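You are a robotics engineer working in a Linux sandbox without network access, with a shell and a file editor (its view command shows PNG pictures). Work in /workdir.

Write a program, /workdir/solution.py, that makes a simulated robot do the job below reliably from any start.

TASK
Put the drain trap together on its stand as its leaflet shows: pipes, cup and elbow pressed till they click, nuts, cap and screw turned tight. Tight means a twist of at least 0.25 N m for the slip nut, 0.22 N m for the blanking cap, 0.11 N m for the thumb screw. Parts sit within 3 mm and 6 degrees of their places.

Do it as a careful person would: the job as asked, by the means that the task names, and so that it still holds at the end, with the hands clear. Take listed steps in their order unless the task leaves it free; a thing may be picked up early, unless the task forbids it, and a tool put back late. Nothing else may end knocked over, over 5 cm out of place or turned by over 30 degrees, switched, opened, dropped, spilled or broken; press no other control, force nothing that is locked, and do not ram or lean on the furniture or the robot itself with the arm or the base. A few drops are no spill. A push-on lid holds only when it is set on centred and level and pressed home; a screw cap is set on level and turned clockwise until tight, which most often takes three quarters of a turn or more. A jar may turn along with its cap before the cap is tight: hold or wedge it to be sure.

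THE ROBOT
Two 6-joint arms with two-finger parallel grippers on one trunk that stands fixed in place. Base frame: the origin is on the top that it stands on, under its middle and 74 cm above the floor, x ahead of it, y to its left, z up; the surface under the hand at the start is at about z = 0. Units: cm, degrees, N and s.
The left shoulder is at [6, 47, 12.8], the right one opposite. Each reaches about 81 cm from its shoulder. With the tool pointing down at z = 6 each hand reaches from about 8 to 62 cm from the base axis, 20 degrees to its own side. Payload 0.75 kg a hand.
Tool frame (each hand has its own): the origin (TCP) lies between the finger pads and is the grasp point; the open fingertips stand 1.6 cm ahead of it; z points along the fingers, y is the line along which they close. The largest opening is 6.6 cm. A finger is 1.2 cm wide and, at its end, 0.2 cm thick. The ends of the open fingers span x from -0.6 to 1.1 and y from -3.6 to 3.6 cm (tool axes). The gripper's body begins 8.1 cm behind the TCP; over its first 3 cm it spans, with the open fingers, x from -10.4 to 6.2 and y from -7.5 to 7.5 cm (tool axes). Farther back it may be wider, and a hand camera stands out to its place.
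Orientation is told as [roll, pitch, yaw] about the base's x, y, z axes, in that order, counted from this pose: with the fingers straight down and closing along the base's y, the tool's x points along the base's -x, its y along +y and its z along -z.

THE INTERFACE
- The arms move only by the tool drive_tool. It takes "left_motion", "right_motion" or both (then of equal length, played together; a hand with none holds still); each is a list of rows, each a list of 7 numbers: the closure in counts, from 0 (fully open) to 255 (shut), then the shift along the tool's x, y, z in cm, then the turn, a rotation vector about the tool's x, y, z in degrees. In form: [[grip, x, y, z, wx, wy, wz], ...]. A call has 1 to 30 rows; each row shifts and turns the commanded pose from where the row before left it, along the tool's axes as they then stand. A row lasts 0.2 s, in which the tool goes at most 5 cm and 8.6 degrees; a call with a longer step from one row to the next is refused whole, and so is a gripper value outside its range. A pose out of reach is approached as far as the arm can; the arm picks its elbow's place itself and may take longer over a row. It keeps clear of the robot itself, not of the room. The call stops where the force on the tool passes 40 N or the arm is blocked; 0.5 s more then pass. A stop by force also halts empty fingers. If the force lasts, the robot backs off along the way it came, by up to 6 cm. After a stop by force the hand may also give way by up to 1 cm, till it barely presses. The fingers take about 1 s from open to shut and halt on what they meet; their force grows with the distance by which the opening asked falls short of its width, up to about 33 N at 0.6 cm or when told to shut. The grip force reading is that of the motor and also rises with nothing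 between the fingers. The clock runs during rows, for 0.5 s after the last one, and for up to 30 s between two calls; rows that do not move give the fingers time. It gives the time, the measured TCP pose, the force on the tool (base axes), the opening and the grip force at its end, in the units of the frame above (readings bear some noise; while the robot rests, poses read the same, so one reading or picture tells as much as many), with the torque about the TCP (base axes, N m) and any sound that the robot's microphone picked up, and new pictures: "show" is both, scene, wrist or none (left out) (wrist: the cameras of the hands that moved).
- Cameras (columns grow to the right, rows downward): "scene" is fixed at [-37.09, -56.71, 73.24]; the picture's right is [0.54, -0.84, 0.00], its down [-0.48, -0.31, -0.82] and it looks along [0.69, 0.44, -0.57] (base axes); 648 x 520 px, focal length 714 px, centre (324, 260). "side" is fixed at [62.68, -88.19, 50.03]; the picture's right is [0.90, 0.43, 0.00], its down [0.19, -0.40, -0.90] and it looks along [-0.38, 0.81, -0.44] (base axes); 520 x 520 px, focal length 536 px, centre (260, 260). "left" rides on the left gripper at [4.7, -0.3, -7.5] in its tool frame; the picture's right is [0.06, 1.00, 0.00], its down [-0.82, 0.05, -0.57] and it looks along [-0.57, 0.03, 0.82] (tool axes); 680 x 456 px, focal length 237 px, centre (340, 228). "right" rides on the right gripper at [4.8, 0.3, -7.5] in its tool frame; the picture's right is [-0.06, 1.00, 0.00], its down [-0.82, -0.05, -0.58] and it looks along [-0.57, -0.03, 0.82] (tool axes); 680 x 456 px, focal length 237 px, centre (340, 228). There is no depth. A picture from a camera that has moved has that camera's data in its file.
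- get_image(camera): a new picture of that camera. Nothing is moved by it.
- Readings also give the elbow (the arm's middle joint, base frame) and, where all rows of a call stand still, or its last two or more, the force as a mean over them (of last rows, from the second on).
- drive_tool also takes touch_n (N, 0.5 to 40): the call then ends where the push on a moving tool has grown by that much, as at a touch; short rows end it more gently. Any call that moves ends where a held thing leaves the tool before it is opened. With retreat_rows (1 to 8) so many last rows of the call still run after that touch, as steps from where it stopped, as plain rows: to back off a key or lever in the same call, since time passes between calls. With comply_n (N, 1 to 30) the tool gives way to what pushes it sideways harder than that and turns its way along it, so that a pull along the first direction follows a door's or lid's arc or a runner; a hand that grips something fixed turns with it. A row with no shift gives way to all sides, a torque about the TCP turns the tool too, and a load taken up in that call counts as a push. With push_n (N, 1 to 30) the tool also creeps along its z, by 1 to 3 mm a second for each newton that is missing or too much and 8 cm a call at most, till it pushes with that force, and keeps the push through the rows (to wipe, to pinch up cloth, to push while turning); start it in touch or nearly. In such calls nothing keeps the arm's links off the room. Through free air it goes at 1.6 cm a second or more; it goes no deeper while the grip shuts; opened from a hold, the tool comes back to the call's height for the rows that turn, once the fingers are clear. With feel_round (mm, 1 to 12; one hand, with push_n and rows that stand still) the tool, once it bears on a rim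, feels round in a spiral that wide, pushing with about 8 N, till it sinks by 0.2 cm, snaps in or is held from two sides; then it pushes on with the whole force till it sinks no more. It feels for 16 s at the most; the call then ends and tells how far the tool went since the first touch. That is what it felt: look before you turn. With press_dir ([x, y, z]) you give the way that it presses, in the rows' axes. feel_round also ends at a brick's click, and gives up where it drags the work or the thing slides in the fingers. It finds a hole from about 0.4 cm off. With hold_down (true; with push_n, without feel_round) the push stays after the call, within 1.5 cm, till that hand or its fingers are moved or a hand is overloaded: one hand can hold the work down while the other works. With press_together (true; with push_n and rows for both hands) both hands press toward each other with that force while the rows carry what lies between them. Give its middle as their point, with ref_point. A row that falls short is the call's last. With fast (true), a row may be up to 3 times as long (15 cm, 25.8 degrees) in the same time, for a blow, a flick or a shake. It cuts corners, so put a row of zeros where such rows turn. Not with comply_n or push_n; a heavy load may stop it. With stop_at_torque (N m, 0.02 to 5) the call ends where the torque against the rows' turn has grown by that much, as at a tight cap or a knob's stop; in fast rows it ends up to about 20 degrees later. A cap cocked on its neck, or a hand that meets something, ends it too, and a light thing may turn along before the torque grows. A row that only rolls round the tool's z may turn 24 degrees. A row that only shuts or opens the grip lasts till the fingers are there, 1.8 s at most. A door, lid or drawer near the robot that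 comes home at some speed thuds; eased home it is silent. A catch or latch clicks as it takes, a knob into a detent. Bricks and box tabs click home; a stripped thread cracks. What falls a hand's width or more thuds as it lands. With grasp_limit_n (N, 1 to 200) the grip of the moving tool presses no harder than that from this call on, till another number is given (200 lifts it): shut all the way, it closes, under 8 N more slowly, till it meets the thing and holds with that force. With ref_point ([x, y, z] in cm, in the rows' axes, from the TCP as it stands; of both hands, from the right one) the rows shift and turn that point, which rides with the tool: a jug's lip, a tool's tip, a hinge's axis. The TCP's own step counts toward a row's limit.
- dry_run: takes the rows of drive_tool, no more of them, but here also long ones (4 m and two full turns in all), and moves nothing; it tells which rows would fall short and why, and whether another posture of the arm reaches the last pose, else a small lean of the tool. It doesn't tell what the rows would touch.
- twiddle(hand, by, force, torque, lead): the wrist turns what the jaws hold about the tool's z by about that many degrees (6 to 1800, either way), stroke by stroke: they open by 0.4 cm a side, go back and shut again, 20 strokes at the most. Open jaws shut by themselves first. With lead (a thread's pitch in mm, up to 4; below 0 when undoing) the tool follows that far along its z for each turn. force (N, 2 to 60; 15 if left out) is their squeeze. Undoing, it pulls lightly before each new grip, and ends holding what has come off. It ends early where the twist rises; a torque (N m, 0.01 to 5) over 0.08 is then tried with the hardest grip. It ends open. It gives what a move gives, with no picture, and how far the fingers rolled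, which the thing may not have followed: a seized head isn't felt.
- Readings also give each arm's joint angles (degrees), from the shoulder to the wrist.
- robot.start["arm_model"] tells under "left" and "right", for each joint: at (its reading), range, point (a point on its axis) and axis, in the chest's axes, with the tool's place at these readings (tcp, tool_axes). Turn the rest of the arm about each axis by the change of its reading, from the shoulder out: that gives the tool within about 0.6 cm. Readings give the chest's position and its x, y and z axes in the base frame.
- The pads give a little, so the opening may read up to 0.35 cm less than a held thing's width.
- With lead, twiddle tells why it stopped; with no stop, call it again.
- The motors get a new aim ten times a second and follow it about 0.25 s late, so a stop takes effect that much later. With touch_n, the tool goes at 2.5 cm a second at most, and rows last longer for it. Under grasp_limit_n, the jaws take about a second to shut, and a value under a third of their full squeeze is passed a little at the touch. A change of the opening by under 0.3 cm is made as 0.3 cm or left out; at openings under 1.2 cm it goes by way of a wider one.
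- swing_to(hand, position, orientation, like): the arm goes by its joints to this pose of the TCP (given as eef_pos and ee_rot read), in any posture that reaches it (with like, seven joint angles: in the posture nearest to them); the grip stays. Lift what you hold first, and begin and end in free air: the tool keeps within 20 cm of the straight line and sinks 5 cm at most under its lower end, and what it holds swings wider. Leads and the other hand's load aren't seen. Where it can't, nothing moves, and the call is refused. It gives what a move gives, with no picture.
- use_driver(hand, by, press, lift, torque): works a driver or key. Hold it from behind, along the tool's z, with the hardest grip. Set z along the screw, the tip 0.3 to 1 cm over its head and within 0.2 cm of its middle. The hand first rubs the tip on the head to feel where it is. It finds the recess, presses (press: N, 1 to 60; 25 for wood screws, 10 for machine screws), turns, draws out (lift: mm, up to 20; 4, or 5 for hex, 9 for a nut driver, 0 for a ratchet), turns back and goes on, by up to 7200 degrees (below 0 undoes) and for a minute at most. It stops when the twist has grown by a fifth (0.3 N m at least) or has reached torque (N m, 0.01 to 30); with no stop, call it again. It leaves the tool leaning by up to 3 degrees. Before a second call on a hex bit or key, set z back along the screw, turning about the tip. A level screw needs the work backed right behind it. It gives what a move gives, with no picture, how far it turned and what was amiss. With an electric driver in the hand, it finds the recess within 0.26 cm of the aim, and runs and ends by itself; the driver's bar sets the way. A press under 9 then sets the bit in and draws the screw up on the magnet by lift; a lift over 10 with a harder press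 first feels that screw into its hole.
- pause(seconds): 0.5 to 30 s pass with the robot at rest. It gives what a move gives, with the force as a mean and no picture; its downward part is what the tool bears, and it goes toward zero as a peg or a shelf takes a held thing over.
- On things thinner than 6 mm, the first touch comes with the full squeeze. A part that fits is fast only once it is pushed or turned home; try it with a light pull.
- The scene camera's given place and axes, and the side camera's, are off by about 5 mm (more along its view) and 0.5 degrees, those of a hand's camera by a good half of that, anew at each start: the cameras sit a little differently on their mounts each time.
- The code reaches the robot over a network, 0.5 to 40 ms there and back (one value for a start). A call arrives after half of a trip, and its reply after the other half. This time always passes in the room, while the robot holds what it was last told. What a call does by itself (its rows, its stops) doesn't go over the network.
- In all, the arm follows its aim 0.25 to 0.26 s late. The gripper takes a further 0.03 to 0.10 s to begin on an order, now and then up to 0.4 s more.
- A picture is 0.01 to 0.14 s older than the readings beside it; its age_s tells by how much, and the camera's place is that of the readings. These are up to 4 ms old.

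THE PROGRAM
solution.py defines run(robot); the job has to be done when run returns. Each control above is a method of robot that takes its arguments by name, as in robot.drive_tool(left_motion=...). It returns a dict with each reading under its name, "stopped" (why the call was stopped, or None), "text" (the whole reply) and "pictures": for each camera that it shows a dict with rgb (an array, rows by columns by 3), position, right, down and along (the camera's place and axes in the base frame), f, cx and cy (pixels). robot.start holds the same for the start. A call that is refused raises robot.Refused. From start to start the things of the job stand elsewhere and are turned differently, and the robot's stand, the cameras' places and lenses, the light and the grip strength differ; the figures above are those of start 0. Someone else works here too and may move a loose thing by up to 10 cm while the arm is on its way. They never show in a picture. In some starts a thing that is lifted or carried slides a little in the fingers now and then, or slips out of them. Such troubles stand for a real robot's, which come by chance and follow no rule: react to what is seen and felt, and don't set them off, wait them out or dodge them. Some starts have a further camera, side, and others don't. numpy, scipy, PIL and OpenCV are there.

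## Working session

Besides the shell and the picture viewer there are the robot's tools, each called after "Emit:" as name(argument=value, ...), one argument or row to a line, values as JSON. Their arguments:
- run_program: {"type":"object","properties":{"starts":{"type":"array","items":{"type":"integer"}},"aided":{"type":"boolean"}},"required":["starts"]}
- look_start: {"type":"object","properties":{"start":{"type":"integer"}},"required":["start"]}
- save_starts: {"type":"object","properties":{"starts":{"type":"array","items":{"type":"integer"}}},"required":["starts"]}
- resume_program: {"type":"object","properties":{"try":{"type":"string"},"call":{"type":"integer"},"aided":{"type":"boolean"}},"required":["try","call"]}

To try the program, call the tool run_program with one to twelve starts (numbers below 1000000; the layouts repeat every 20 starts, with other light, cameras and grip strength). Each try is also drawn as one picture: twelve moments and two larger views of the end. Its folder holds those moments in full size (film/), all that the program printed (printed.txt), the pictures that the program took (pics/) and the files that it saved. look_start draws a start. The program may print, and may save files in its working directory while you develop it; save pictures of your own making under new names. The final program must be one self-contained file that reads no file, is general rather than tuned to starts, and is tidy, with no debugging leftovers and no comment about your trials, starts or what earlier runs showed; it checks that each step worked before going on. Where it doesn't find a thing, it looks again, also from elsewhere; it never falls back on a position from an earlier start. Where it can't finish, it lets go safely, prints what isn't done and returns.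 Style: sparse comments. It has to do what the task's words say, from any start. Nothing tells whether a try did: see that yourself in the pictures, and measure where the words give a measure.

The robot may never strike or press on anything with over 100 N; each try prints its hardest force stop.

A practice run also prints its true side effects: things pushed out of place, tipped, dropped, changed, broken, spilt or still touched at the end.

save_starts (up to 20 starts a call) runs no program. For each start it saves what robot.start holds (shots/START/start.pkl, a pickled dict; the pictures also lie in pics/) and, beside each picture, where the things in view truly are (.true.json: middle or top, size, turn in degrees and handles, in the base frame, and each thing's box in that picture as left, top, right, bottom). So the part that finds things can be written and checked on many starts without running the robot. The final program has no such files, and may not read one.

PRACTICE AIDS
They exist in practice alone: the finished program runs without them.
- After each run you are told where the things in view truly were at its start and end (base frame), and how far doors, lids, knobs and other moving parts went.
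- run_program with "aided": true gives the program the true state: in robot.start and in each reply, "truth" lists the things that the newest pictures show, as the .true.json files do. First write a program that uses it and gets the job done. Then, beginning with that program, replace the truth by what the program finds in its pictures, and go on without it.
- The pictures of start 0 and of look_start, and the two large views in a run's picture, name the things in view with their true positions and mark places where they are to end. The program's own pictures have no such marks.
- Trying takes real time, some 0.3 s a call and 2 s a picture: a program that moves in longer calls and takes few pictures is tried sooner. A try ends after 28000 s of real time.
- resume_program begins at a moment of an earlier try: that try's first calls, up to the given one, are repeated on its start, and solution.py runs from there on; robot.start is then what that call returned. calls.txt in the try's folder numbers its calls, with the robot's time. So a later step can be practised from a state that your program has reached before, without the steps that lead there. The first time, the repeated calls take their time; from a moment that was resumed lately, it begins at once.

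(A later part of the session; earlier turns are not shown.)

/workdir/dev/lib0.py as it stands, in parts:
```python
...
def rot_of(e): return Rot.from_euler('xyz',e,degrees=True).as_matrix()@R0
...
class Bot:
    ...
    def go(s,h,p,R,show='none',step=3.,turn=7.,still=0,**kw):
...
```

View /workdir/v/c.png

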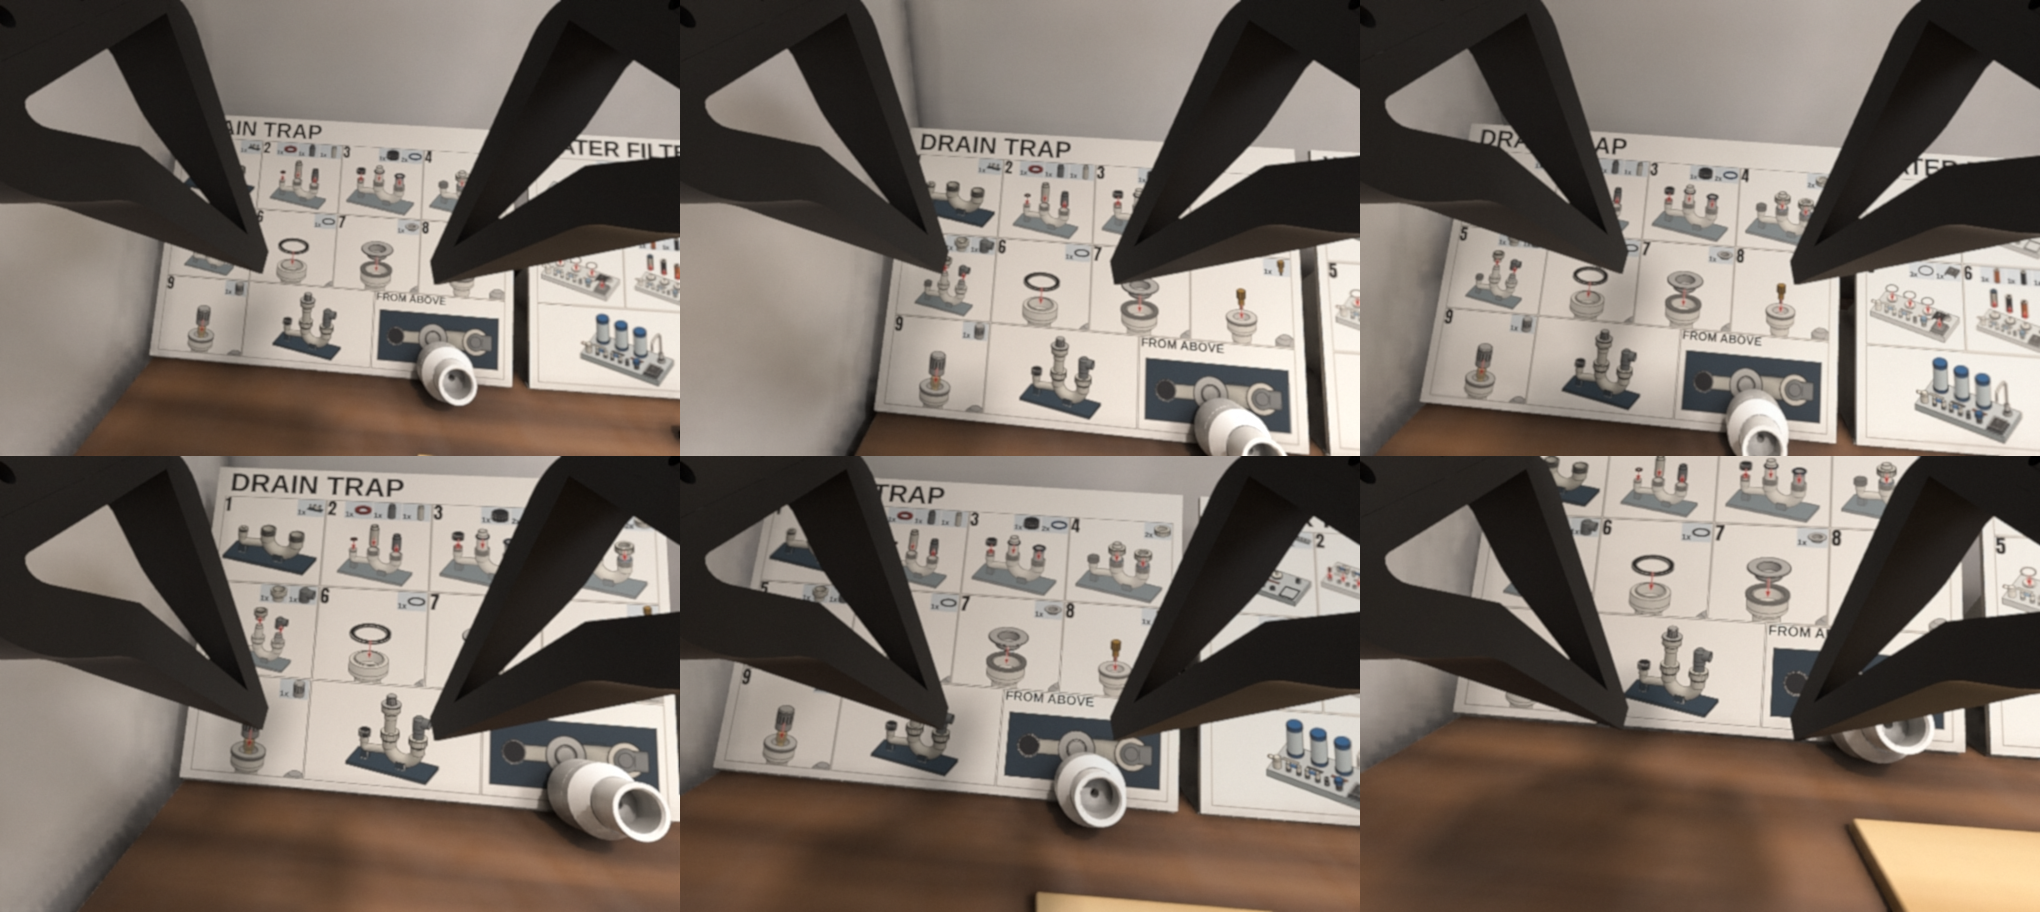

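View /workdir/runs/002_start0/film.png

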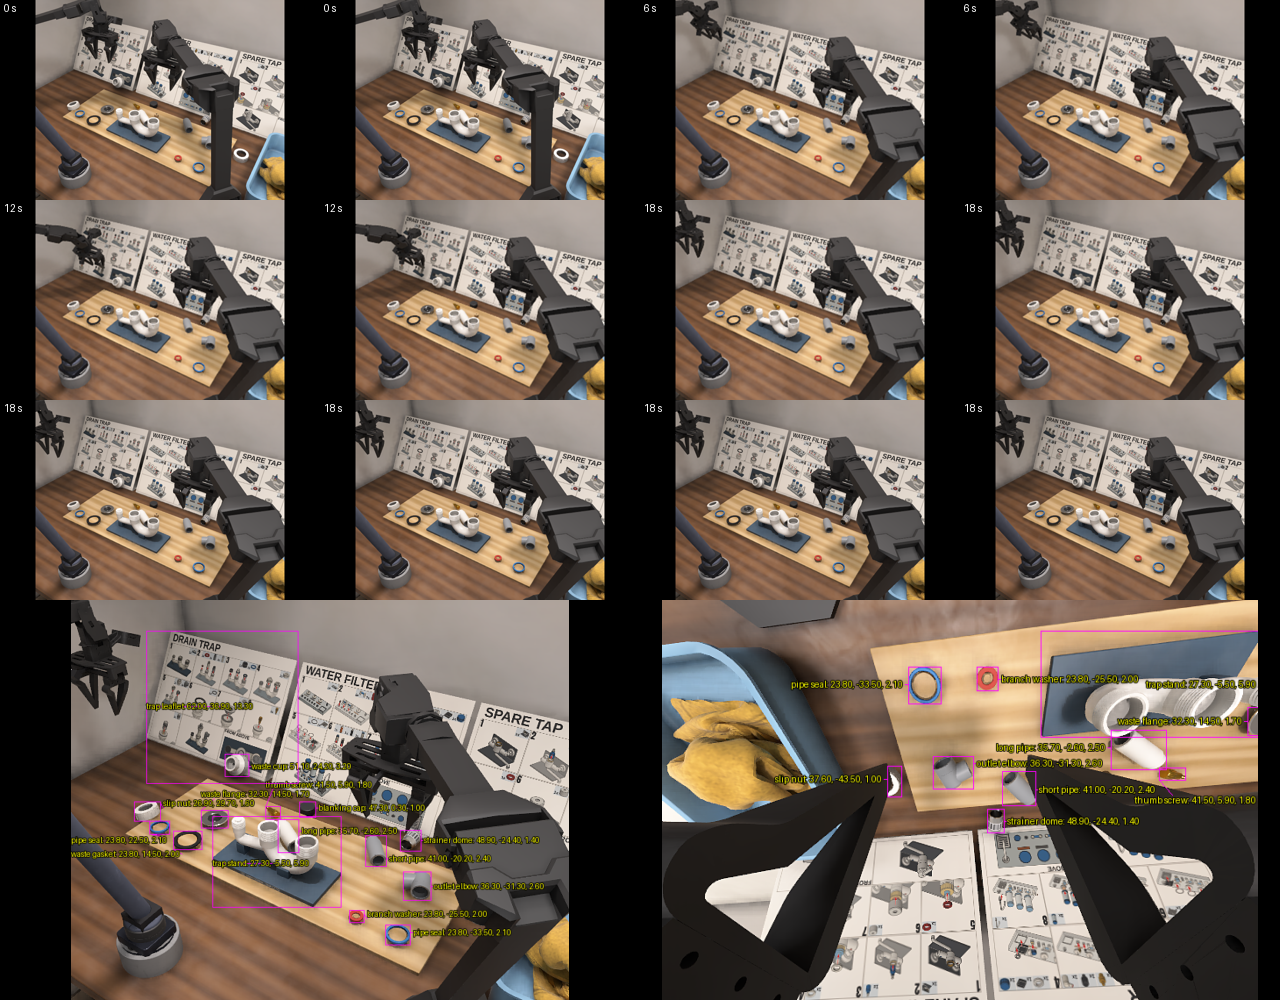

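```bash
cd /workdir; python3 -c "
import pickle,numpy as np,cv2
for s in range(20):
    d=pickle.load(open(f'shots/{s}/start.pkl','rb'))
    o=[]
    for c in ['scene','side','left','right']:
        if c not in d['pictures']: o.append('none'); continue
        p=d['pictures'][c]; g=cv2.cvtColor(p['rgb'],cv2.COLOR_RGB2GRAY).astype(float)
        gx=np.hypot(*np.gradient(g))
        o.append(f\"{c} f{p['f']:.0f} {p['rgb'].shape[:2]} sh{np.percentile(gx,99.7):.0f} m{g.mean():.0f}\"+(str(np.round(p['position'])) if c in('scene','side') else ''))
    print(s,*o,np.round(d['left_eef_pos']),np.round(d['right_eef_pos']))
"
python3 -c "
from PIL import Image
W=Image.new('RGB',(680*3,456*4))
for i,s in enumerate([1,3,5,6,10,18]):
    W.paste(Image.open(f'shots/{s}/pics/000_left.png').rotate(180),((i%3)*680,(i//3)*912))
    W.paste(Image.open(f'shots/{s}/pics/000_right.png').rotate(180),((i%3)*680,(i//3)*912+456))
W.resize((1530,1368)).save('v/c.png')
"
```

```text
0 scene f714 (520, 648) sh130 m127[-37. -57.  73.] side f536 (520, 520) sh133 m133[ 63. -88.  50.] left f237 (456, 680) sh58 m110 right f237 (456, 680) sh100 m129 [33. 14. 27.] [ 32. -15.  25.]
1 scene f523 (520, 648) sh104 m109[ 66. -49.  99.] side f480 (520, 520) sh75 m104[-32. -71.  48.] left f237 (456, 680) sh73 m85 right f237 (456, 680) sh79 m91 [30. 19. 28.] [28. -6. 27.]
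2 scene f714 (520, 648) sh143 m139[   9. -117.   87.] side f425 (520, 520) sh72 m107[  3.   0. 119.] left f237 (456, 680) sh79 m120 right f237 (456, 680) sh81 m113 [32. 15. 28.] [ 27. -11.  29.]
3 scene f714 (520, 648) sh123 m128[ 61. -83. 117.] side f562 (520, 520) sh97 m140[-12.  28. 146.] left f237 (456, 680) sh105 m118 right f237 (456, 680) sh126 m124 [30. 18. 25.] [35. -8. 24.]
4 scene f523 (520, 648) sh103 m127[ 52. -51. 103.] side f521 (520, 520) sh91 m111[ -5. -17. 113.] left f237 (456, 680) sh64 m92 right f237 (456, 680) sh86 m113 [31. 18. 25.] [ 33. -14.  25.]
5 scene f714 (520, 648) sh111 m130[-30. -83. 157.] side f547 (520, 520) sh93 m106[-36. -59.  54.] left f237 (456, 680) sh72 m106 right f237 (456, 680) sh83 m108 [32. 31. 29.] [35. -7. 24.]
6 scene f582 (520, 648) sh85 m115[-14. -49. 100.] side f685 (520, 520) sh119 m123[ -42. -101.   77.] left f237 (456, 680) sh106 m126 right f237 (456, 680) sh91 m126 [32. 32. 25.] [ 40. -47.  20.]
7 scene f517 (520, 648) sh117 m122[ 68. -57.  85.] side f705 (520, 520) sh123 m115[-15. -12. 144.] left f237 (456, 680) sh107 m125 right f237 (456, 680) sh91 m121 [32. 15. 25.] [ 33. -14.  25.]
8 scene f714 (520, 648) sh116 m106[  62. -108.   94.] side f610 (520, 520) sh112 m102[ -5.  39. 147.] left f237 (456, 680) sh76 m99 right f237 (456, 680) sh65 m81 [38. 27. 25.] [34. -9. 24.]
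9 scene f714 (520, 648) sh86 m117[-23. -77. 115.] side f714 (520, 520) sh133 m130[ -73. -129.   68.] left f237 (456, 680) sh90 m114 right f237 (456, 680) sh67 m124 [30. 19. 29.] [ 34. -11.  25.]
10 scene f714 (520, 648) sh118 m113[-38. -98. 109.] side f506 (520, 520) sh73 m105[ -16. -103.   37.] left f237 (456, 680) sh92 m119 right f237 (456, 680) sh65 m119 [34. 36. 30.] [ 39. -62.  23.]
11 scene f714 (520, 648) sh104 m112[  21. -135.  128.] side f662 (520, 520) sh86 m116[-34. -67.  60.] left f237 (456, 680) sh98 m105 right f237 (456, 680) sh105 m96 [33. 13. 25.] [ 33. -14.  25.]
12 scene f542 (520, 648) sh129 m141[ 23. -80.  80.] side f714 (520, 520) sh103 m122[-57. -95.  61.] left f237 (456, 680) sh86 m107 right f237 (456, 680) sh88 m113 [31. 17. 25.] [35. -7. 24.]
13 scene f578 (520, 648) sh100 m130[ 63. -70.  83.] side f714 (520, 520) sh119 m126[ -52. -200.   78.] left f237 (456, 680) sh117 m109 right f237 (456, 680) sh62 m114 [31. 17. 29.] [ 33. -13.  25.]
14 scene f714 (520, 648) sh94 m106[  57. -114.   88.] side f506 (520, 520) sh103 m107[-38. -63.  58.] left f237 (456, 680) sh63 m94 right f237 (456, 680) sh61 m112 [41. 30. 25.] [28. -7. 27.]
15 scene f524 (520, 648) sh92 m116[ 59. -55.  97.] side f714 (520, 520) sh94 m101[-60. -84.  73.] left f237 (456, 680) sh86 m99 right f237 (456, 680) sh91 m105 [31. 18. 27.] [ 32. -16.  27.]
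16 scene f562 (520, 648) sh112 m100[-14. -54. 111.] side f448 (520, 520) sh72 m91[-43. -83.  54.] left f237 (456, 680) sh58 m109 right f237 (456, 680) sh59 m93 [29. 21. 29.] [ 37. -66.  23.]
17 scene f714 (520, 648) sh101 m134[   7. -113.   87.] side f482 (520, 520) sh84 m129[  1.   6. 117.] left f237 (456, 680) sh100 m117 right f237 (456, 680) sh81 m110 [31. 17. 30.] [28. -9. 28.]
18 scene f714 (520, 648) sh77 m105[  62. -132.  133.] side f519 (520, 520) sh93 m114[  1. -24. 118.] left f237 (456, 680) sh98 m91 right f237 (456, 680) sh101 m109 [34. 24. 25.] [ 40. -47.  20.]
19 scene f714 (520, 648) sh75 m100[  65. -111.  115.] side f445 (520, 520) sh101 m120[-31. -90.  55.] left f237 (456, 680) sh100 m107 right f237 (456, 680) sh82 m115 [27. 23. 32.] [ 39. -63.  23.]
```

View /workdir/v/c.png

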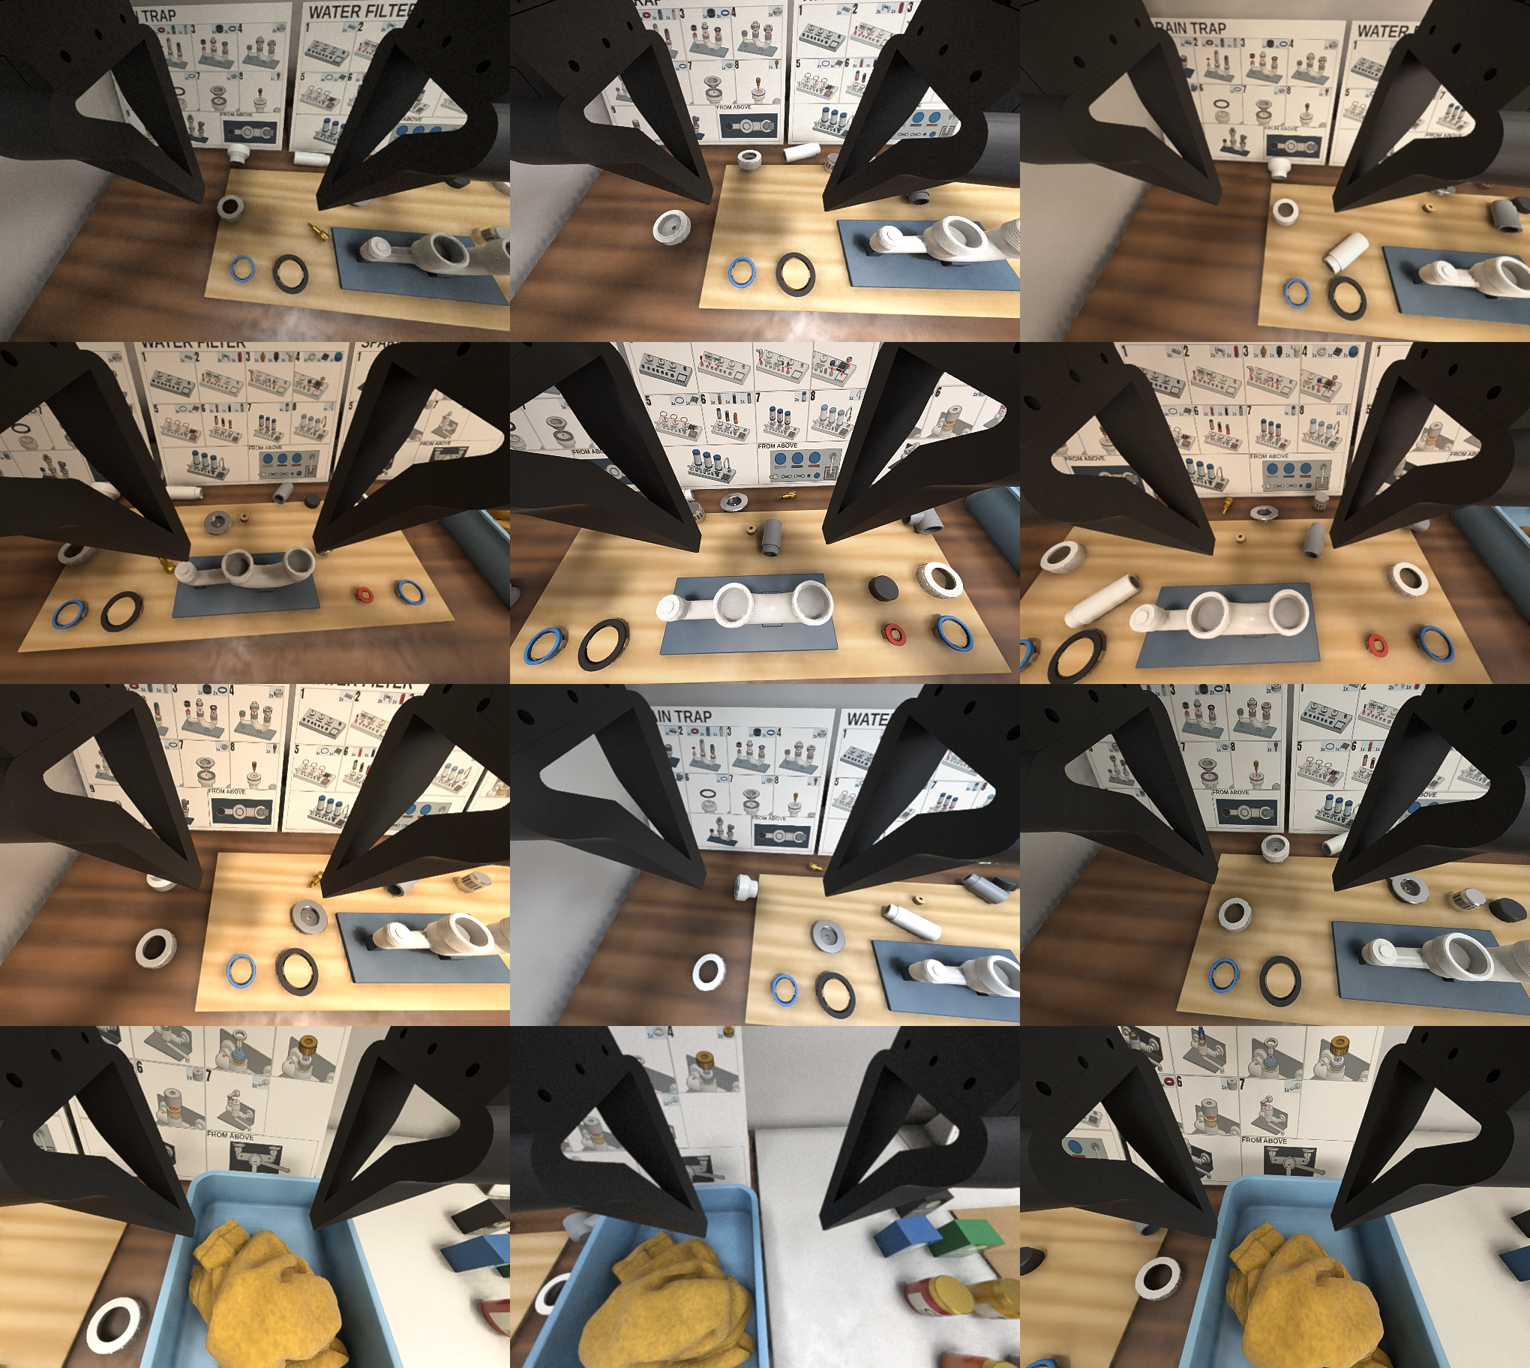

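```bash
cd /workdir; cat > dev/e2.py <<'E'
def run(robot):
    b=Bot(robot)
    b.go('right',[25,-30,25],rot_of([0,0,0]))
    b.go('left',(45,36,26),rot_of([0,-40,0]))
    n=np.array([-.89,0,.45])
    for y,z in [(42,20),(32,20),(22,20),(51,12.5),(42,12.5),(32,12.5),(22,12.5),(51,4.5),(37,4.5),(24,5.5)]:
        p=np.array([57.4+.5*z,y,z])+n*5+[0,0,3.5]
        b.go('left',p,rot_of([0,-35,0]),show='wrist',still=2)
    b.go('left',(40,30,22),rot_of([0,0,0]))
    T={}
    for t in robot.start['truth']: T.setdefault(t['name'],[]).append(np.array(t['centre']))
    for h,pts in (('left',[(28.8,22.5,2),(28.8,14.5,2),(35.1,34.8,3),(51.1,23.1,2),(53.4,11.2,2),(49.1,5.2,3),(52.2,-1.9,2)]),('right',[(43.6,-9.3,3),(54,-13,1),(34.7,-26.2,2),(28.8,-25.5,2),(35.7,-35.3,2),(46.3,-37.4,3)])):
        for c in pts:
            c=np.array(c)
            b.go(h,c+[0,0,12],rot_of([0,0,0]))
            b.go(h,c+[1.5,0,5],rot_of([0,0,0]),show='wrist',still=2)
            b.go(h,c+[0,0,12],rot_of([0,0,0]))
        if h=='left':
            b.go(h,(40,20,22),rot_of([0,0,0]))
            for y in (2.5,-5):
                b.go(h,(35,y,15),rot_of([0,0,0]),show='wrist',still=2)
                b.go(h,(28,y,14),rot_of([0,-30,0]),show='wrist',still=2)
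            b.go(h,(25,25,22),rot_of([0,0,0]))
        else:
            b.go(h,(40,-25,22),rot_of([0,0,0]))
            for y in (-13,-5,2.5):
                b.go(h,(35,y,15),rot_of([0,0,0]),show='wrist',still=2)
                b.go(h,(28,y,14),rot_of([0,-30,0]),show='wrist',still=2)
    pickle.dump(b.log,open('log.pkl','wb'))
E
cat dev/lib0.py dev/e2.py > solution.py
```

```text
(no output)
```

Emit:
run_program(
  starts=[3],
  aided=true,
)

```text
start 3: the program ran to its end; ended at 105 s after 65 calls; force stops 0; side effects: none; picture: runs/003_start3/film.png
truly, at the start (base frame, cm): pipe seal middle [28.8, 22.5, 2.1], turned -90.0 degrees; pipe seal middle [28.8, -33.5, 2.1], turned -90.0 degrees; branch washer middle [28.8, -25.5, 2.0], turned -90.0 degrees; waste gasket middle [28.8, 14.5, 2.0], turned -90.0 degrees; waste flange middle [52.2, -1.9, 1.2], turned 18.0 degrees; strainer dome middle [49.1, 5.2, 2.8], turned -95.0 degrees; long pipe middle [53.4, 11.2, 1.6], turned 16.0 degrees; short pipe middle [43.6, -9.3, 2.4], turned 176.0 degrees; slip nut middle [51.1, 23.1, 1.7], turned 142.0 degrees; slip nut middle [35.7, -35.3, 1.9], turned -51.0 degrees; outlet elbow middle [46.3, -37.4, 2.6], turned 86.0 degrees; blanking cap middle [34.7, -26.2, 1.9], turned 29.0 degrees; waste cup middle [35.1, 34.8, 2.1], turned 153.0 degrees; thumb screw middle [54.0, -13.0, 0.9], turned 103.0 degrees; trap stand middle [32.3, -5.5, 5.9], turned -90.0 degrees; trap parts board middle [37.3, -5.5, 1.1], turned -90.0 degrees
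truly, at the end (base frame, cm): pipe seal middle [28.8, 22.5, 2.1], turned -90.0 degrees; pipe seal middle [28.8, -33.5, 2.1], turned -90.0 degrees; branch washer middle [28.8, -25.5, 2.0], turned -90.0 degrees; waste gasket middle [28.8, 14.5, 2.0], turned -90.0 degrees; waste flange middle [52.2, -1.9, 1.2], turned 18.0 degrees; strainer dome middle [49.1, 5.2, 2.8], turned -95.0 degrees; long pipe middle [55.1, 11.7, 1.6], turned 15.0 degrees; short pipe middle [43.6, -9.3, 2.4], turned 176.0 degrees; slip nut middle [51.1, 23.1, 1.7], turned 142.0 degrees; slip nut middle [35.7, -35.3, 1.9], turned -51.0 degrees; outlet elbow middle [46.3, -37.4, 2.6], turned 86.0 degrees; blanking cap middle [34.7, -26.2, 1.9], turned 29.0 degrees; waste cup middle [35.1, 34.8, 2.1], turned 153.0 degrees; thumb screw middle [54.0, -13.0, 0.9], turned 103.0 degrees; trap stand middle [32.3, -5.5, 5.9], turned -90.0 degrees; trap parts board middle [37.3, -5.5, 1.1], turned -90.0 degrees
0.5, -1.6, -4.4] None t 73.3
right cmd [ 54. -13.  13.] [0. 0. 0.] err [-3.3   0.98  0.93] [ 0.2  0.1 -0.1] F [-5.5, -4.6, -1.0] None t 74.4
right cmd [ 55.5 -13.    6. ] [0. 0. 0.] err [-3.09  1.32  1.1 ] [ 0.4 -0.1  0. ] F [2.8, 3.3, 2.4] None t 75.9
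right cmd [ 54. -13.  13.] [0. 0. 0.] err [-2.77  1.    0.13] [ 0.4 -0.1  0.1] F [-2.5, -2.1, 0.3] None t 77.0
right cmd [ 34.7 -26.2  14. ] [0. 0. 0.] err [-2.6   0.96 -0.71] [-0.2  0.7  0.1] F [6.5, 3.7, 0.6] None t 79.4
right cmd [ 36.2 -26.2   7. ] [0. 0. 0.] err [-2.64  1.24  0.02] [ 0.8 -0.5  0.1] F [2.0, 0.5, 3.6] None t 80.9
right cmd [ 34.7 -26.2  14. ] [0. 0. 0.] err [-2.74  0.99 -1.34] [-0.4  1.   0.1] F [0.1, -0.1, -4.3] None t 82.0
right cmd [ 28.8 -25.5  14. ] [0. 0. 0.] err [-2.44  1.21 -0.59] [-0.1  0.5  0. ] F [4.7, 4.8, 1.4] None t 83.0
right cmd [ 30.3 -25.5   7. ] [0. 0. 0.] err [-2.75  1.3   0.38] [ 0.9 -0.5  0. ] F [0.6, 0.1, 4.3] None t 84.5
right cmd [ 28.8 -25.5  14. ] [0. 0. 0.] err [-2.74  0.77 -0.98] [-0.4  0.8  0.1] F [0.9, 0.0, -4.6] None t 85.6
right cmd [ 35.7 -35.3  14. ] [0. 0. 0.] err [-3.14  1.19 -0.35] [0.4 0.1 0.2] F [-5.0, -1.6, -3.3] None t 86.9
right cmd [ 37.2 -35.3   7. ] [0. 0. 0.] err [-2.5   1.16  0.1 ] [ 0.8 -0.5  0.1] F [0.5, 1.1, 3.0] None t 88.4
right cmd [ 35.7 -35.3  14. ] [0. 0. 0.] err [-2.87  0.93 -1.19] [0.1 1.2 0.1] F [0.4, -0.7, -5.3] None t 89.5
right cmd [ 46.3 -37.4  15. ] [0. 0. 0.] err [-3.18  0.99 -0.4 ] [0.7 0.  0.1] F [-7.1, -2.4, -2.1] None t 90.8
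right cmd [ 47.8 -37.4   8. ] [0. 0. 0.] err [-2.65  1.31  0.5 ] [ 0.8 -0.4  0. ] F [1.2, 0.6, 4.2] None t 92.3
right cmd [ 46.3 -37.4  15. ] [0. 0. 0.] err [-2.97  1.04 -1.45] [0.3 1.7 0.2] F [0.2, -1.6, -4.8] None t 93.4
right cmd [ 40. -25.  22.] [0. 0. 0.] err [-2.82  0.92 -0.7 ] [-0.   0.9  0.1] F [-1.9, -1.3, -4.3] None t 95.1
right cmd [ 35. -13.  15.] [0. 0. 0.] err [-2.71  0.42 -0.03] [0.1 0.1 0.1] F [-4.7, -6.9, -2.1] None t 97.0
right cmd [ 28. -13.  14.] [  0. -30.   0.] err [-2.83  0.81 -0.85] [-0.7  0.1  0. ] F [2.5, 8.0, 1.5] None t 99.0
right cmd [35. -5. 15.] [0. 0. 0.] err [-3.02  0.8   0.04] [ 0.3 -0.5  0.3] F [-5.2, -10.5, -4.0] None t 100.9
right cmd [28. -5. 14.] [  0. -30.   0.] err [-2.2   1.13 -1.27] [-1.1  2.1 -0. ] F [2.6, 10.5, 0.4] None t 102.4
right cmd [35.   2.5 15. ] [0. 0. 0.] err [-2.75  0.5  -0.26] [ 0.3 -0.3  0. ] F [-4.8, -9.1, -2.1] None t 103.9
right cmd [28.   2.5 14. ] [  0. -30.   0.] err [-1.62  0.55 -1.72] [-1.6  5.4 -0.1] F [3.2, 12.6, 1.1] None t 105.5
```

```bash
cd /workdir; ls runs; cut -c1-200 runs/003*/printed.txt | head -80; ls runs/003*/pics/*.png
```

```text
002_start0
003_start3
right cmd [ 25. -30.  25.] [0. 0. 0.] err [0.27 0.19 0.03] [0.3 0.  0.2] F [3.5, 5.2, 2.9] None t 2.3
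left cmd [45. 36. 26.] [  0. -40.   0.] err [-0.05 -0.26 -0.6 ] [-0.4  1.5  0.2] F [6.9, -3.1, 2.0] None t 4.4
left cmd [62.95 42.   25.75] [  0. -35.   0.] err [-0.2   0.21  0.1 ] [-0.8  0.2  0.2] F [-10.7, 0.6, -4.3] None t 6.7
left cmd [62.95 32.   25.75] [  0. -35.   0.] err [-0.04  0.34  0.06] [-0.4  0.3 -0.2] F [-12.3, 3.6, -6.0] None t 8.5
left cmd [62.95 22.   25.75] [  0. -35.   0.] err [0.08 0.18 0.1 ] [-0.2  0.3 -0.2] F [-12.9, 8.1, -6.9] None t 10.2
left cmd [59.2  51.   18.25] [  0. -35.   0.] err [ 0.13 -0.2  -1.6 ] [-0.9  2.  -0.1] F [10.2, 1.3, 0.8] None t 13.3
left cmd [59.2  42.   18.25] [  0. -35.   0.] err [-0.02 -0.11 -1.31] [-0.5  1.5 -0. ] F [-1.0, 1.1, -3.2] None t 14.8
left cmd [59.2  32.   18.25] [  0. -35.   0.] err [-0.17  0.17  0.31] [-0.4  0.3  0. ] F [-7.4, 3.2, -1.5] None t 16.5
left cmd [59.2  22.   18.25] [  0. -35.   0.] err [-0.33  0.31  0.2 ] [-0.3  0.3 -0.1] F [-9.0, 5.7, -3.3] None t 18.2
left cmd [55.2  51.   10.25] [  0. -35.   0.] err [-0.08 -0.29 -1.04] [-0.9  1.4 -0.1] F [7.1, -0.2, 0.4] None t 21.4
left cmd [55.2  37.   10.25] [  0. -35.   0.] err [-0.45  0.28 -0.11] [-0.5  0.3  0.1] F [-5.2, 2.7, -0.9] None t 23.3
left cmd [55.7  24.   11.25] [  0. -35.   0.] err [-0.13  0.14  0.2 ] [-0.3  0.2 -0. ] F [-7.3, 4.5, -1.5] None t 25.2
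left cmd [40. 30. 22.] [0. 0. 0.] err [ 0.17 -0.2  -1.32] [ 0.6  1.2 -0.1] F [0.3, -0.2, -5.0] None t 27.1
left cmd [28.8 22.5 14. ] [0. 0. 0.] err [ 0.1   0.06 -0.29] [ 0.7  0.6 -0.1] F [5.6, -5.9, 0.6] None t 28.8
left cmd [30.3 22.5  7. ] [0. 0. 0.] err [0.11 0.03 0.66] [-0.6 -0.6 -0. ] F [-0.1, -1.3, 2.8] None t 30.3
left cmd [28.8 22.5 14. ] [0. 0. 0.] err [-0.24  0.28 -0.88] [ 1.   0.8 -0.1] F [0.1, -0.1, -5.1] None t 31.4
left cmd [28.8 14.5 14. ] [0. 0. 0.] err [-0.35  0.26  0.1 ] [-0.1 -0.3 -0.2] F [-3.9, 6.7, -2.4] None t 32.6
left cmd [30.3 14.5  7. ] [0. 0. 0.] err [ 0.   -0.02  0.55] [-0.5 -0.6 -0.1] F [0.4, -1.5, 3.2] None t 34.1
left cmd [28.8 14.5 14. ] [0. 0. 0.] err [-0.05  0.19 -1.13] [ 1.4  0.8 -0.2] F [0.5, -0.5, -5.0] None t 35.2
left cmd [35.1 34.8 15. ] [0. 0. 0.] err [ 0.24 -0.29 -0.44] [ 0.   0.5 -0.2] F [7.4, -3.1, -0.3] None t 37.3
left cmd [36.6 34.8  8. ] [0. 0. 0.] err [0.06 0.06 0.56] [-0.5 -0.6 -0.2] F [0.3, 0.1, 3.7] None t 38.8
left cmd [35.1 34.8 15. ] [0. 0. 0.] err [ 0.14  0.05 -0.89] [ 0.3  1.2 -0.2] F [0.1, -0.1, -4.5] None t 39.9
left cmd [51.1 23.1 14. ] [0. 0. 0.] err [-0.17  0.37  0.1 ] [-0.2  0.  -0.2] F [-10.0, 4.8, -3.4] None t 41.8
left cmd [52.6 23.1  7. ] [0. 0. 0.] err [-0.02 -0.02  0.57] [-0.4 -0.4 -0.1] F [2.0, -1.7, 3.0] None t 43.3
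left cmd [51.1 23.1 14. ] [0. 0. 0.] err [-0.05  0.18 -2.09] [ 0.8  2.  -0.1] F [-0.2, 0.0, -4.9] None t 44.5
left cmd [53.4 11.2 14. ] [0. 0. 0.] err [-0.56  3.73 -0.03] [-0.2  0.  -0.2] F [-6.5, 4.1, 0.0] None t 45.8
left cmd [54.9 11.2  7. ] [0. 0. 0.] err [-0.78  3.51 -0.73] [ 0.3  0.6 -0.1] F [8.7, -5.3, 2.1] None t 47.3
left cmd [53.4 11.2 14. ] [0. 0. 0.] err [-0.73  3.95 -2.14] [ 1.2  2.  -0.2] F [-0.2, 0.3, -3.1] None t 48.4
left cmd [49.1  5.2 15. ] [0. 0. 0.] err [ 1.49  7.09 -0.62] [ 0.1  0.2 -0.3] F [-1.1, 1.7, 0.8] None t 49.3
left cmd [50.6  5.2  8. ] [0. 0. 0.] err [ 1.1   6.86 -1.4 ] [ 0.5  0.9 -0.1] F [9.9, -7.5, 2.0] None t 50.8
left cmd [49.1  5.2 15. ] [0. 0. 0.] err [ 1.23  7.16 -2.52] [ 1.2  1.7 -0.2] F [-1.2, 0.3, -3.7] None t 51.9
left cmd [52.2 -1.9 14. ] [0. 0. 0.] err [-1.78 13.9   0.57] [-0.1  0.  -0.2] F [-2.8, 2.4, 0.0] None t 52.8
left cmd [53.7 -1.9  7. ] [0. 0. 0.] err [-1.98 13.85 -1.38] [ 1.   1.5 -0.1] F [14.1, -11.7, 1.2] None t 54.3
left cmd [52.2 -1.9 14. ] [0. 0. 0.] err [-1.68 13.97 -0.41] [ 0.3  0.6 -0.2] F [-3.5, 3.9, -1.4] None t 55.4
left cmd [40. 20. 22.] [0. 0. 0.] err [-1.51 13.6  -0.2 ] [ 0.   0.5 -0.1] F [7.2, -3.1, 2.2] None t 57.8
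left cmd [35.   2.5 15. ] [0. 0. 0.] err [-2.12 14.17  0.26] [ 0.1 -0.  -0.2] F [-4.6, 5.1, -1.3] None t 60.1
left cmd [28.   2.5 14. ] [  0. -30.   0.] err [-1.61 13.85 -0.46] [ 1.  -0.   0.4] F [2.9, -7.4, 0.3] None t 62.0
left cmd [35. -5. 15.] [0. 0. 0.] err [-1.84 13.95  0.37] [-0.2 -0.6 -0.1] F [-5.7, 8.1, -2.7] None t 63.9
left cmd [28. -5. 14.] [  0. -30.   0.] err [-1.6  13.81 -0.7 ] [ 1.5 -0.   0.1] F [2.5, -8.2, 0.4] None t 65.8
left cmd [25. 25. 22.] [0. 0. 0.] err [-0.54  3.99 -2.58] [ 0.7 -9.8  0.4] F [2.8, 3.7, -0.7] stopped in row 10 (left hand): the arm was blocked (upper arm on something outside); the commanded pose is
right cmd [43.6 -9.3 15. ] [0. 0. 0.] err [ 0.06 -0.05  0.48] [0.4 0.  0.2] F [-8.6, -10.4, -3.9] None t 70.7
right cmd [45.1 -9.3  8. ] [0. 0. 0.] err [-0.11  0.3   0.65] [ 0.7 -0.3  0.1] F [1.1, 1.3, 3.0] None t 72.2
right cmd [43.6 -9.3 15. ] [0. 0. 0.] err [ 0.26 -0.27 -1.62] [-1.2  1.6  0.1] F [-0.5, -1.6, -4.4] None t 73.3
right cmd [ 54. -13.  13.] [0. 0. 0.] err [-3.3   0.98  0.93] [ 0.2  0.1 -0.1] F [-5.5, -4.6, -1.0] None t 74.4
right cmd [ 55.5 -13.    6. ] [0. 0. 0.] err [-3.09  1.32  1.1 ] [ 0.4 -0.1  0. ] F [2.8, 3.3, 2.4] None t 75.9
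right cmd [ 54. -13.  13.] [0. 0. 0.] err [-2.77  1.    0.13] [ 0.4 -0.1  0.1] F [-2.5, -2.1, 0.3] None t 77.0
right cmd [ 34.7 -26.2  14. ] [0. 0. 0.] err [-2.6   0.96 -0.71] [-0.2  0.7  0.1] F [6.5, 3.7, 0.6] None t 79.4
right cmd [ 36.2 -26.2   7. ] [0. 0. 0.] err [-2.64  1.24  0.02] [ 0.8 -0.5  0.1] F [2.0, 0.5, 3.6] None t 80.9
right cmd [ 34.7 -26.2  14. ] [0. 0. 0.] err [-2.74  0.99 -1.34] [-0.4  1.   0.1] F [0.1, -0.1, -4.3] None t 82.0
right cmd [ 28.8 -25.5  14. ] [0. 0. 0.] err [-2.44  1.21 -0.59] [-0.1  0.5  0. ] F [4.7, 4.8, 1.4] None t 83.0
right cmd [ 30.3 -25.5   7. ] [0. 0. 0.] err [-2.75  1.3   0.38] [ 0.9 -0.5  0. ] F [0.6, 0.1, 4.3] None t 84.5
right cmd [ 28.8 -25.5  14. ] [0. 0. 0.] err [-2.74  0.77 -0.98] [-0.4  0.8  0.1] F [0.9, 0.0, -4.6] None t 85.6
right cmd [ 35.7 -35.3  14. ] [0. 0. 0.] err [-3.14  1.19 -0.35] [0.4 0.1 0.2] F [-5.0, -1.6, -3.3] None t 86.9
right cmd [ 37.2 -35.3   7. ] [0. 0. 0.] err [-2.5   1.16  0.1 ] [ 0.8 -0.5  0.1] F [0.5, 1.1, 3.0] None t 88.4
right cmd [ 35.7 -35.3  14. ] [0. 0. 0.] err [-2.87  0.93 -1.19] [0.1 1.2 0.1] F [0.4, -0.7, -5.3] None t 89.5
right cmd [ 46.3 -37.4  15. ] [0. 0. 0.] err [-3.18  0.99 -0.4 ] [0.7 0.  0.1] F [-7.1, -2.4, -2.1] None t 90.8
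right cmd [ 47.8 -37.4   8. ] [0. 0. 0.] err [-2.65  1.31  0.5 ] [ 0.8 -0.4  0. ] F [1.2, 0.6, 4.2] None t 92.3
right cmd [ 46.3 -37.4  15. ] [0. 0. 0.] err [-2.97  1.04 -1.45] [0.3 1.7 0.2] F [0.2, -1.6, -4.8] None t 93.4
right cmd [ 40. -25.  22.] [0. 0. 0.] err [-2.82  0.92 -0.7 ] [-0.   0.9  0.1] F [-1.9, -1.3, -4.3] None t 95.1
right cmd [ 35. -13.  15.] [0. 0. 0.] err [-2.71  0.42 -0.03] [0.1 0.1 0.1] F [-4.7, -6.9, -2.1] None t 97.0
right cmd [ 28. -13.  14.] [  0. -30.   0.] err [-2.83  0.81 -0.85] [-0.7  0.1  0. ] F [2.5, 8.0, 1.5] None t 99.0
right cmd [35. -5. 15.] [0. 0. 0.] err [-3.02  0.8   0.04] [ 0.3 -0.5  0.3] F [-5.2, -10.5, -4.0] None t 100.9
right cmd [28. -5. 14.] [  0. -30.   0.] err [-2.2   1.13 -1.27] [-1.1  2.1 -0. ] F [2.6, 10.5, 0.4] None t 102.4
right cmd [35.   2.5 15. ] [0. 0. 0.] err [-2.75  0.5  -0.26] [ 0.3 -0.3  0. ] F [-4.8, -9.1, -2.1] None t 103.9
right cmd [28.   2.5 14. ] [  0. -30.   0.] err [-1.62  0.55 -1.72] [-1.6  5.4 -0.1] F [3.2, 12.6, 1.1] None t 105.5
runs/003_start3/pics/000_left.png
runs/003_start3/pics/000_right.png
runs/003_start3/pics/000_scene.png
runs/003_start3/pics/000_side.png
runs/003_start3/pics/003_left.png
runs/003_start3/pics/005_left.png
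runs/003_start3/pics/006_left.png
runs/003_start3/pics/007_left.png
runs/003_start3/pics/009_left.png
runs/003_start3/pics/010_left.png
runs/003_start3/pics/011_left.png
runs/003_start3/pics/012_left.png
runs/003_start3/pics/014_left.png
runs/003_start3/pics/015_left.png
runs/003_start3/pics/019_left.png
runs/003_start3/pics/023_left.png
runs/003_start3/pics/026_left.png
runs/003_start3/pics/030_left.png
runs/003_start3/pics/034_left.png
runs/003_start3/pics/037_left.png
runs/003_start3/pics/041_left.png
runs/003_start3/pics/045_left.png
runs/003_start3/pics/046_left.png
runs/003_start3/pics/047_left.png
runs/003_start3/pics/049_left.png
runs/003_start3/pics/053_right.png
runs/003_start3/pics/056_right.png
runs/003_start3/pics/060_right.png
runs/003_start3/pics/064_right.png
runs/003_start3/pics/067_right.png
runs/003_start3/pics/071_right.png
runs/003_start3/pics/075_right.png
runs/003_start3/pics/076_right.png
runs/003_start3/pics/078_right.png
runs/003_start3/pics/079_right.png
runs/003_start3/pics/080_right.png
runs/003_start3/pics/081_right.png
```

```bash
cd /workdir; grep -a blocked runs/003*/printed.txt; cat > dev/mont.py <<'E'
import sys,glob
from PIL import Image,ImageDraw
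def mont(files,out,cols=3,crop=None,scale=1,rot=True):
    ims=[]
    for f in files:
        im=Image.open(f).convert('RGB')
        if rot and ('left' in f or 'right' in f): im=im.rotate(180)
        if crop: im=im.crop(crop)
        if scale!=1: im=im.resize((int(im.width*scale),int(im.height*scale)),Image.LANCZOS)
        ImageDraw.Draw(im).text((3,3),f.split('/')[-1],fill=(255,255,0)); ims.append(im)
    w=max(i.width for i in ims);h=max(i.height for i in ims)
    W=Image.new('RGB',(w*cols,h*((len(ims)+cols-1)//cols)))
    for i,im in enumerate(ims): W.paste(im,((i%cols)*w,(i//cols)*h))
    W.save(out)
E
python3 -c "
import sys;sys.path.insert(0,'dev')
from mont import *
f=sorted(glob.glob('runs/003_start3/pics/*_left.png'))[1:11]
mont(f[:3]+f[3:4]+f[7:10],'v/a.png',cols=3,crop=(140,200,540,456),scale=1.6)
mont(f[4:7],'v/b.png',cols=3,crop=(140,200,540,456),scale=1.6)
"
```

```text
left cmd [25. 25. 22.] [0. 0. 0.] err [-0.54  3.99 -2.58] [ 0.7 -9.8  0.4] F [2.8, 3.7, -0.7] stopped in row 10 (left hand): the arm was blocked (upper arm on something outside); the commanded pose is now the measured one t 68.2
```

View /workdir/v/a.png

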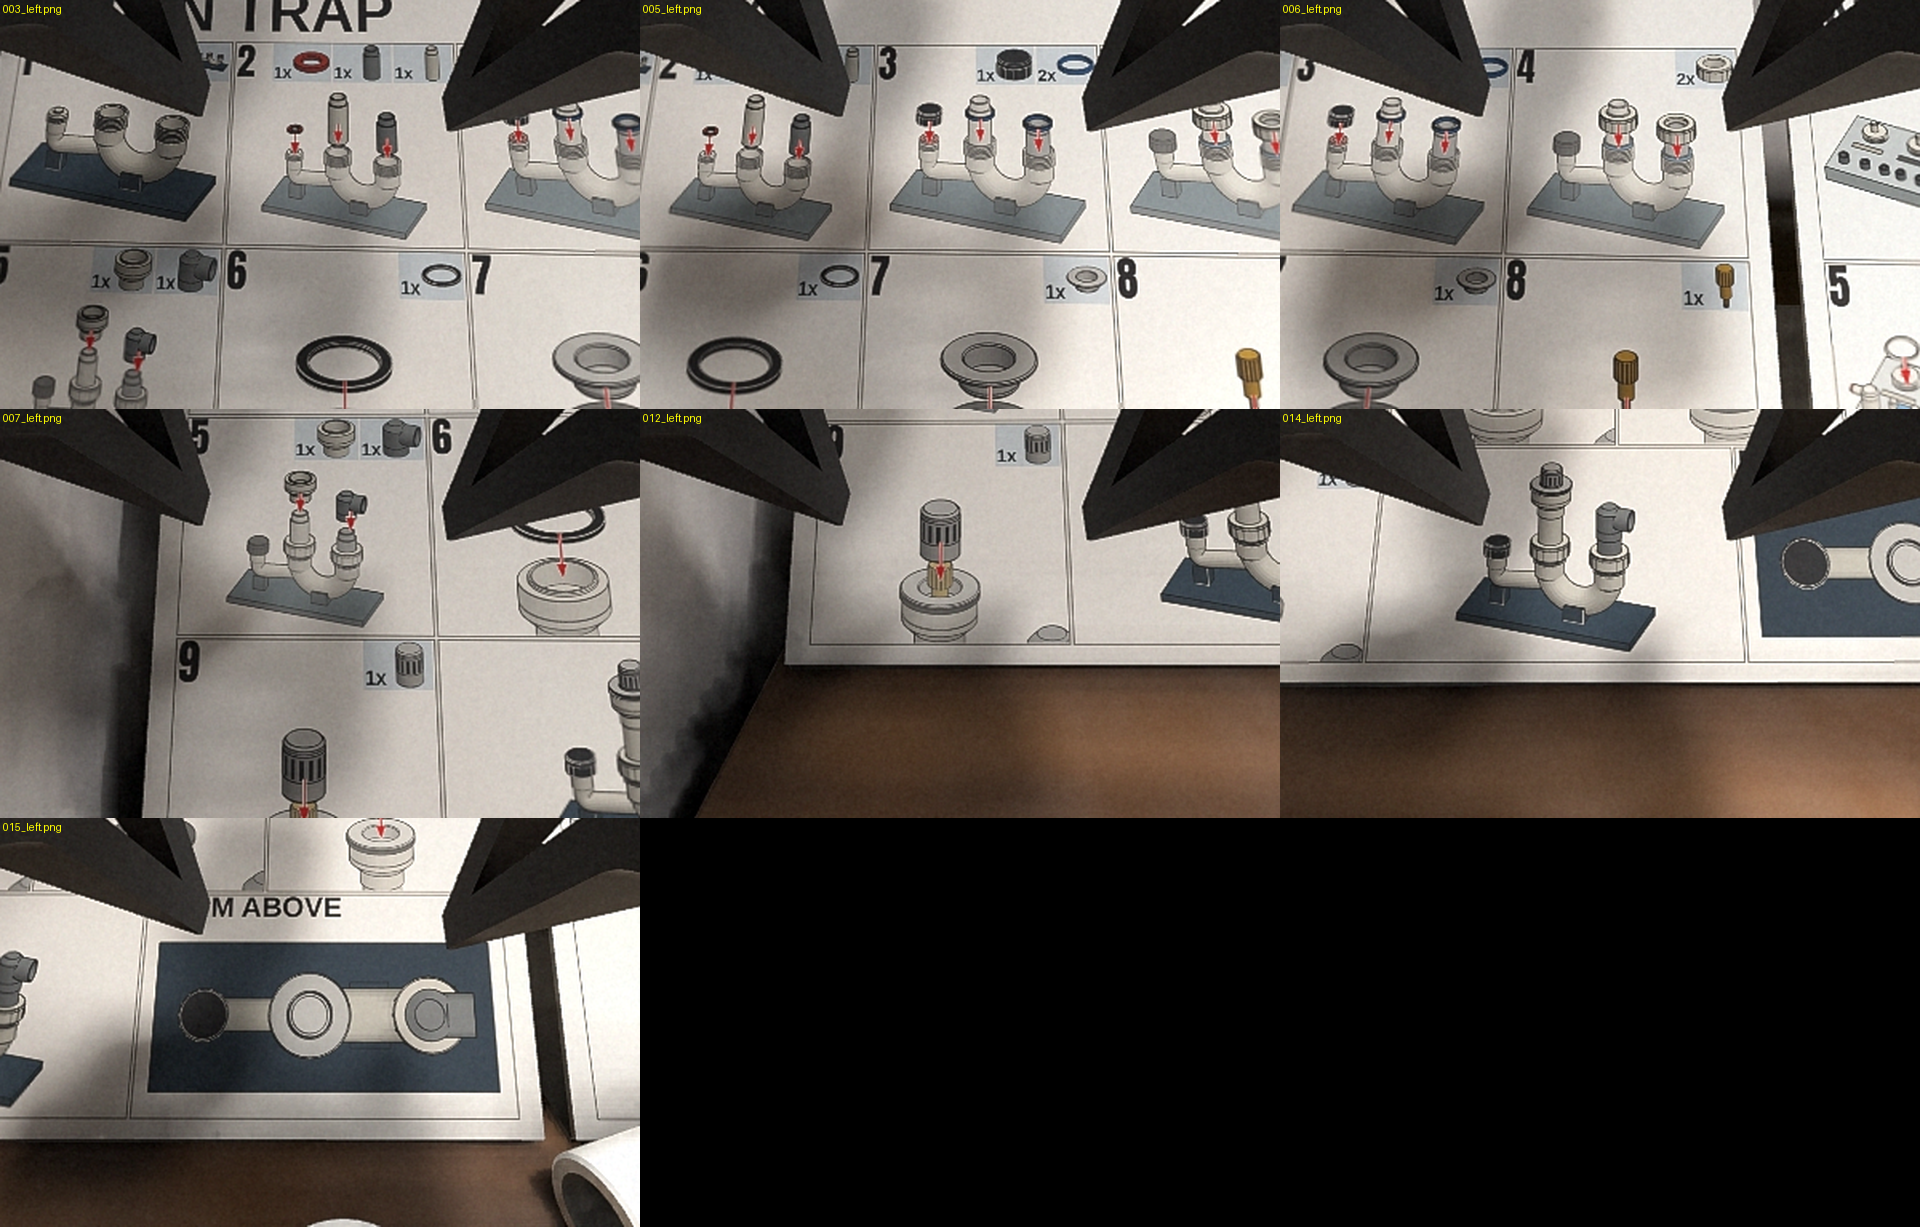

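```bash
cd /workdir; python3 -c "
import sys;sys.path.insert(0,'dev')
from mont import *
f=sorted(glob.glob('runs/003_start3/pics/*_left.png'))[11:]
g=sorted(glob.glob('runs/003_start3/pics/*_right.png'))[1:]
mont(f[:5]+g[:1]+g[1:7],'v/a.png',cols=3,crop=(180,200,500,456),scale=2)
mont(g[6:12],'v/b.png',cols=3)
"
```

```text
(no output)
```

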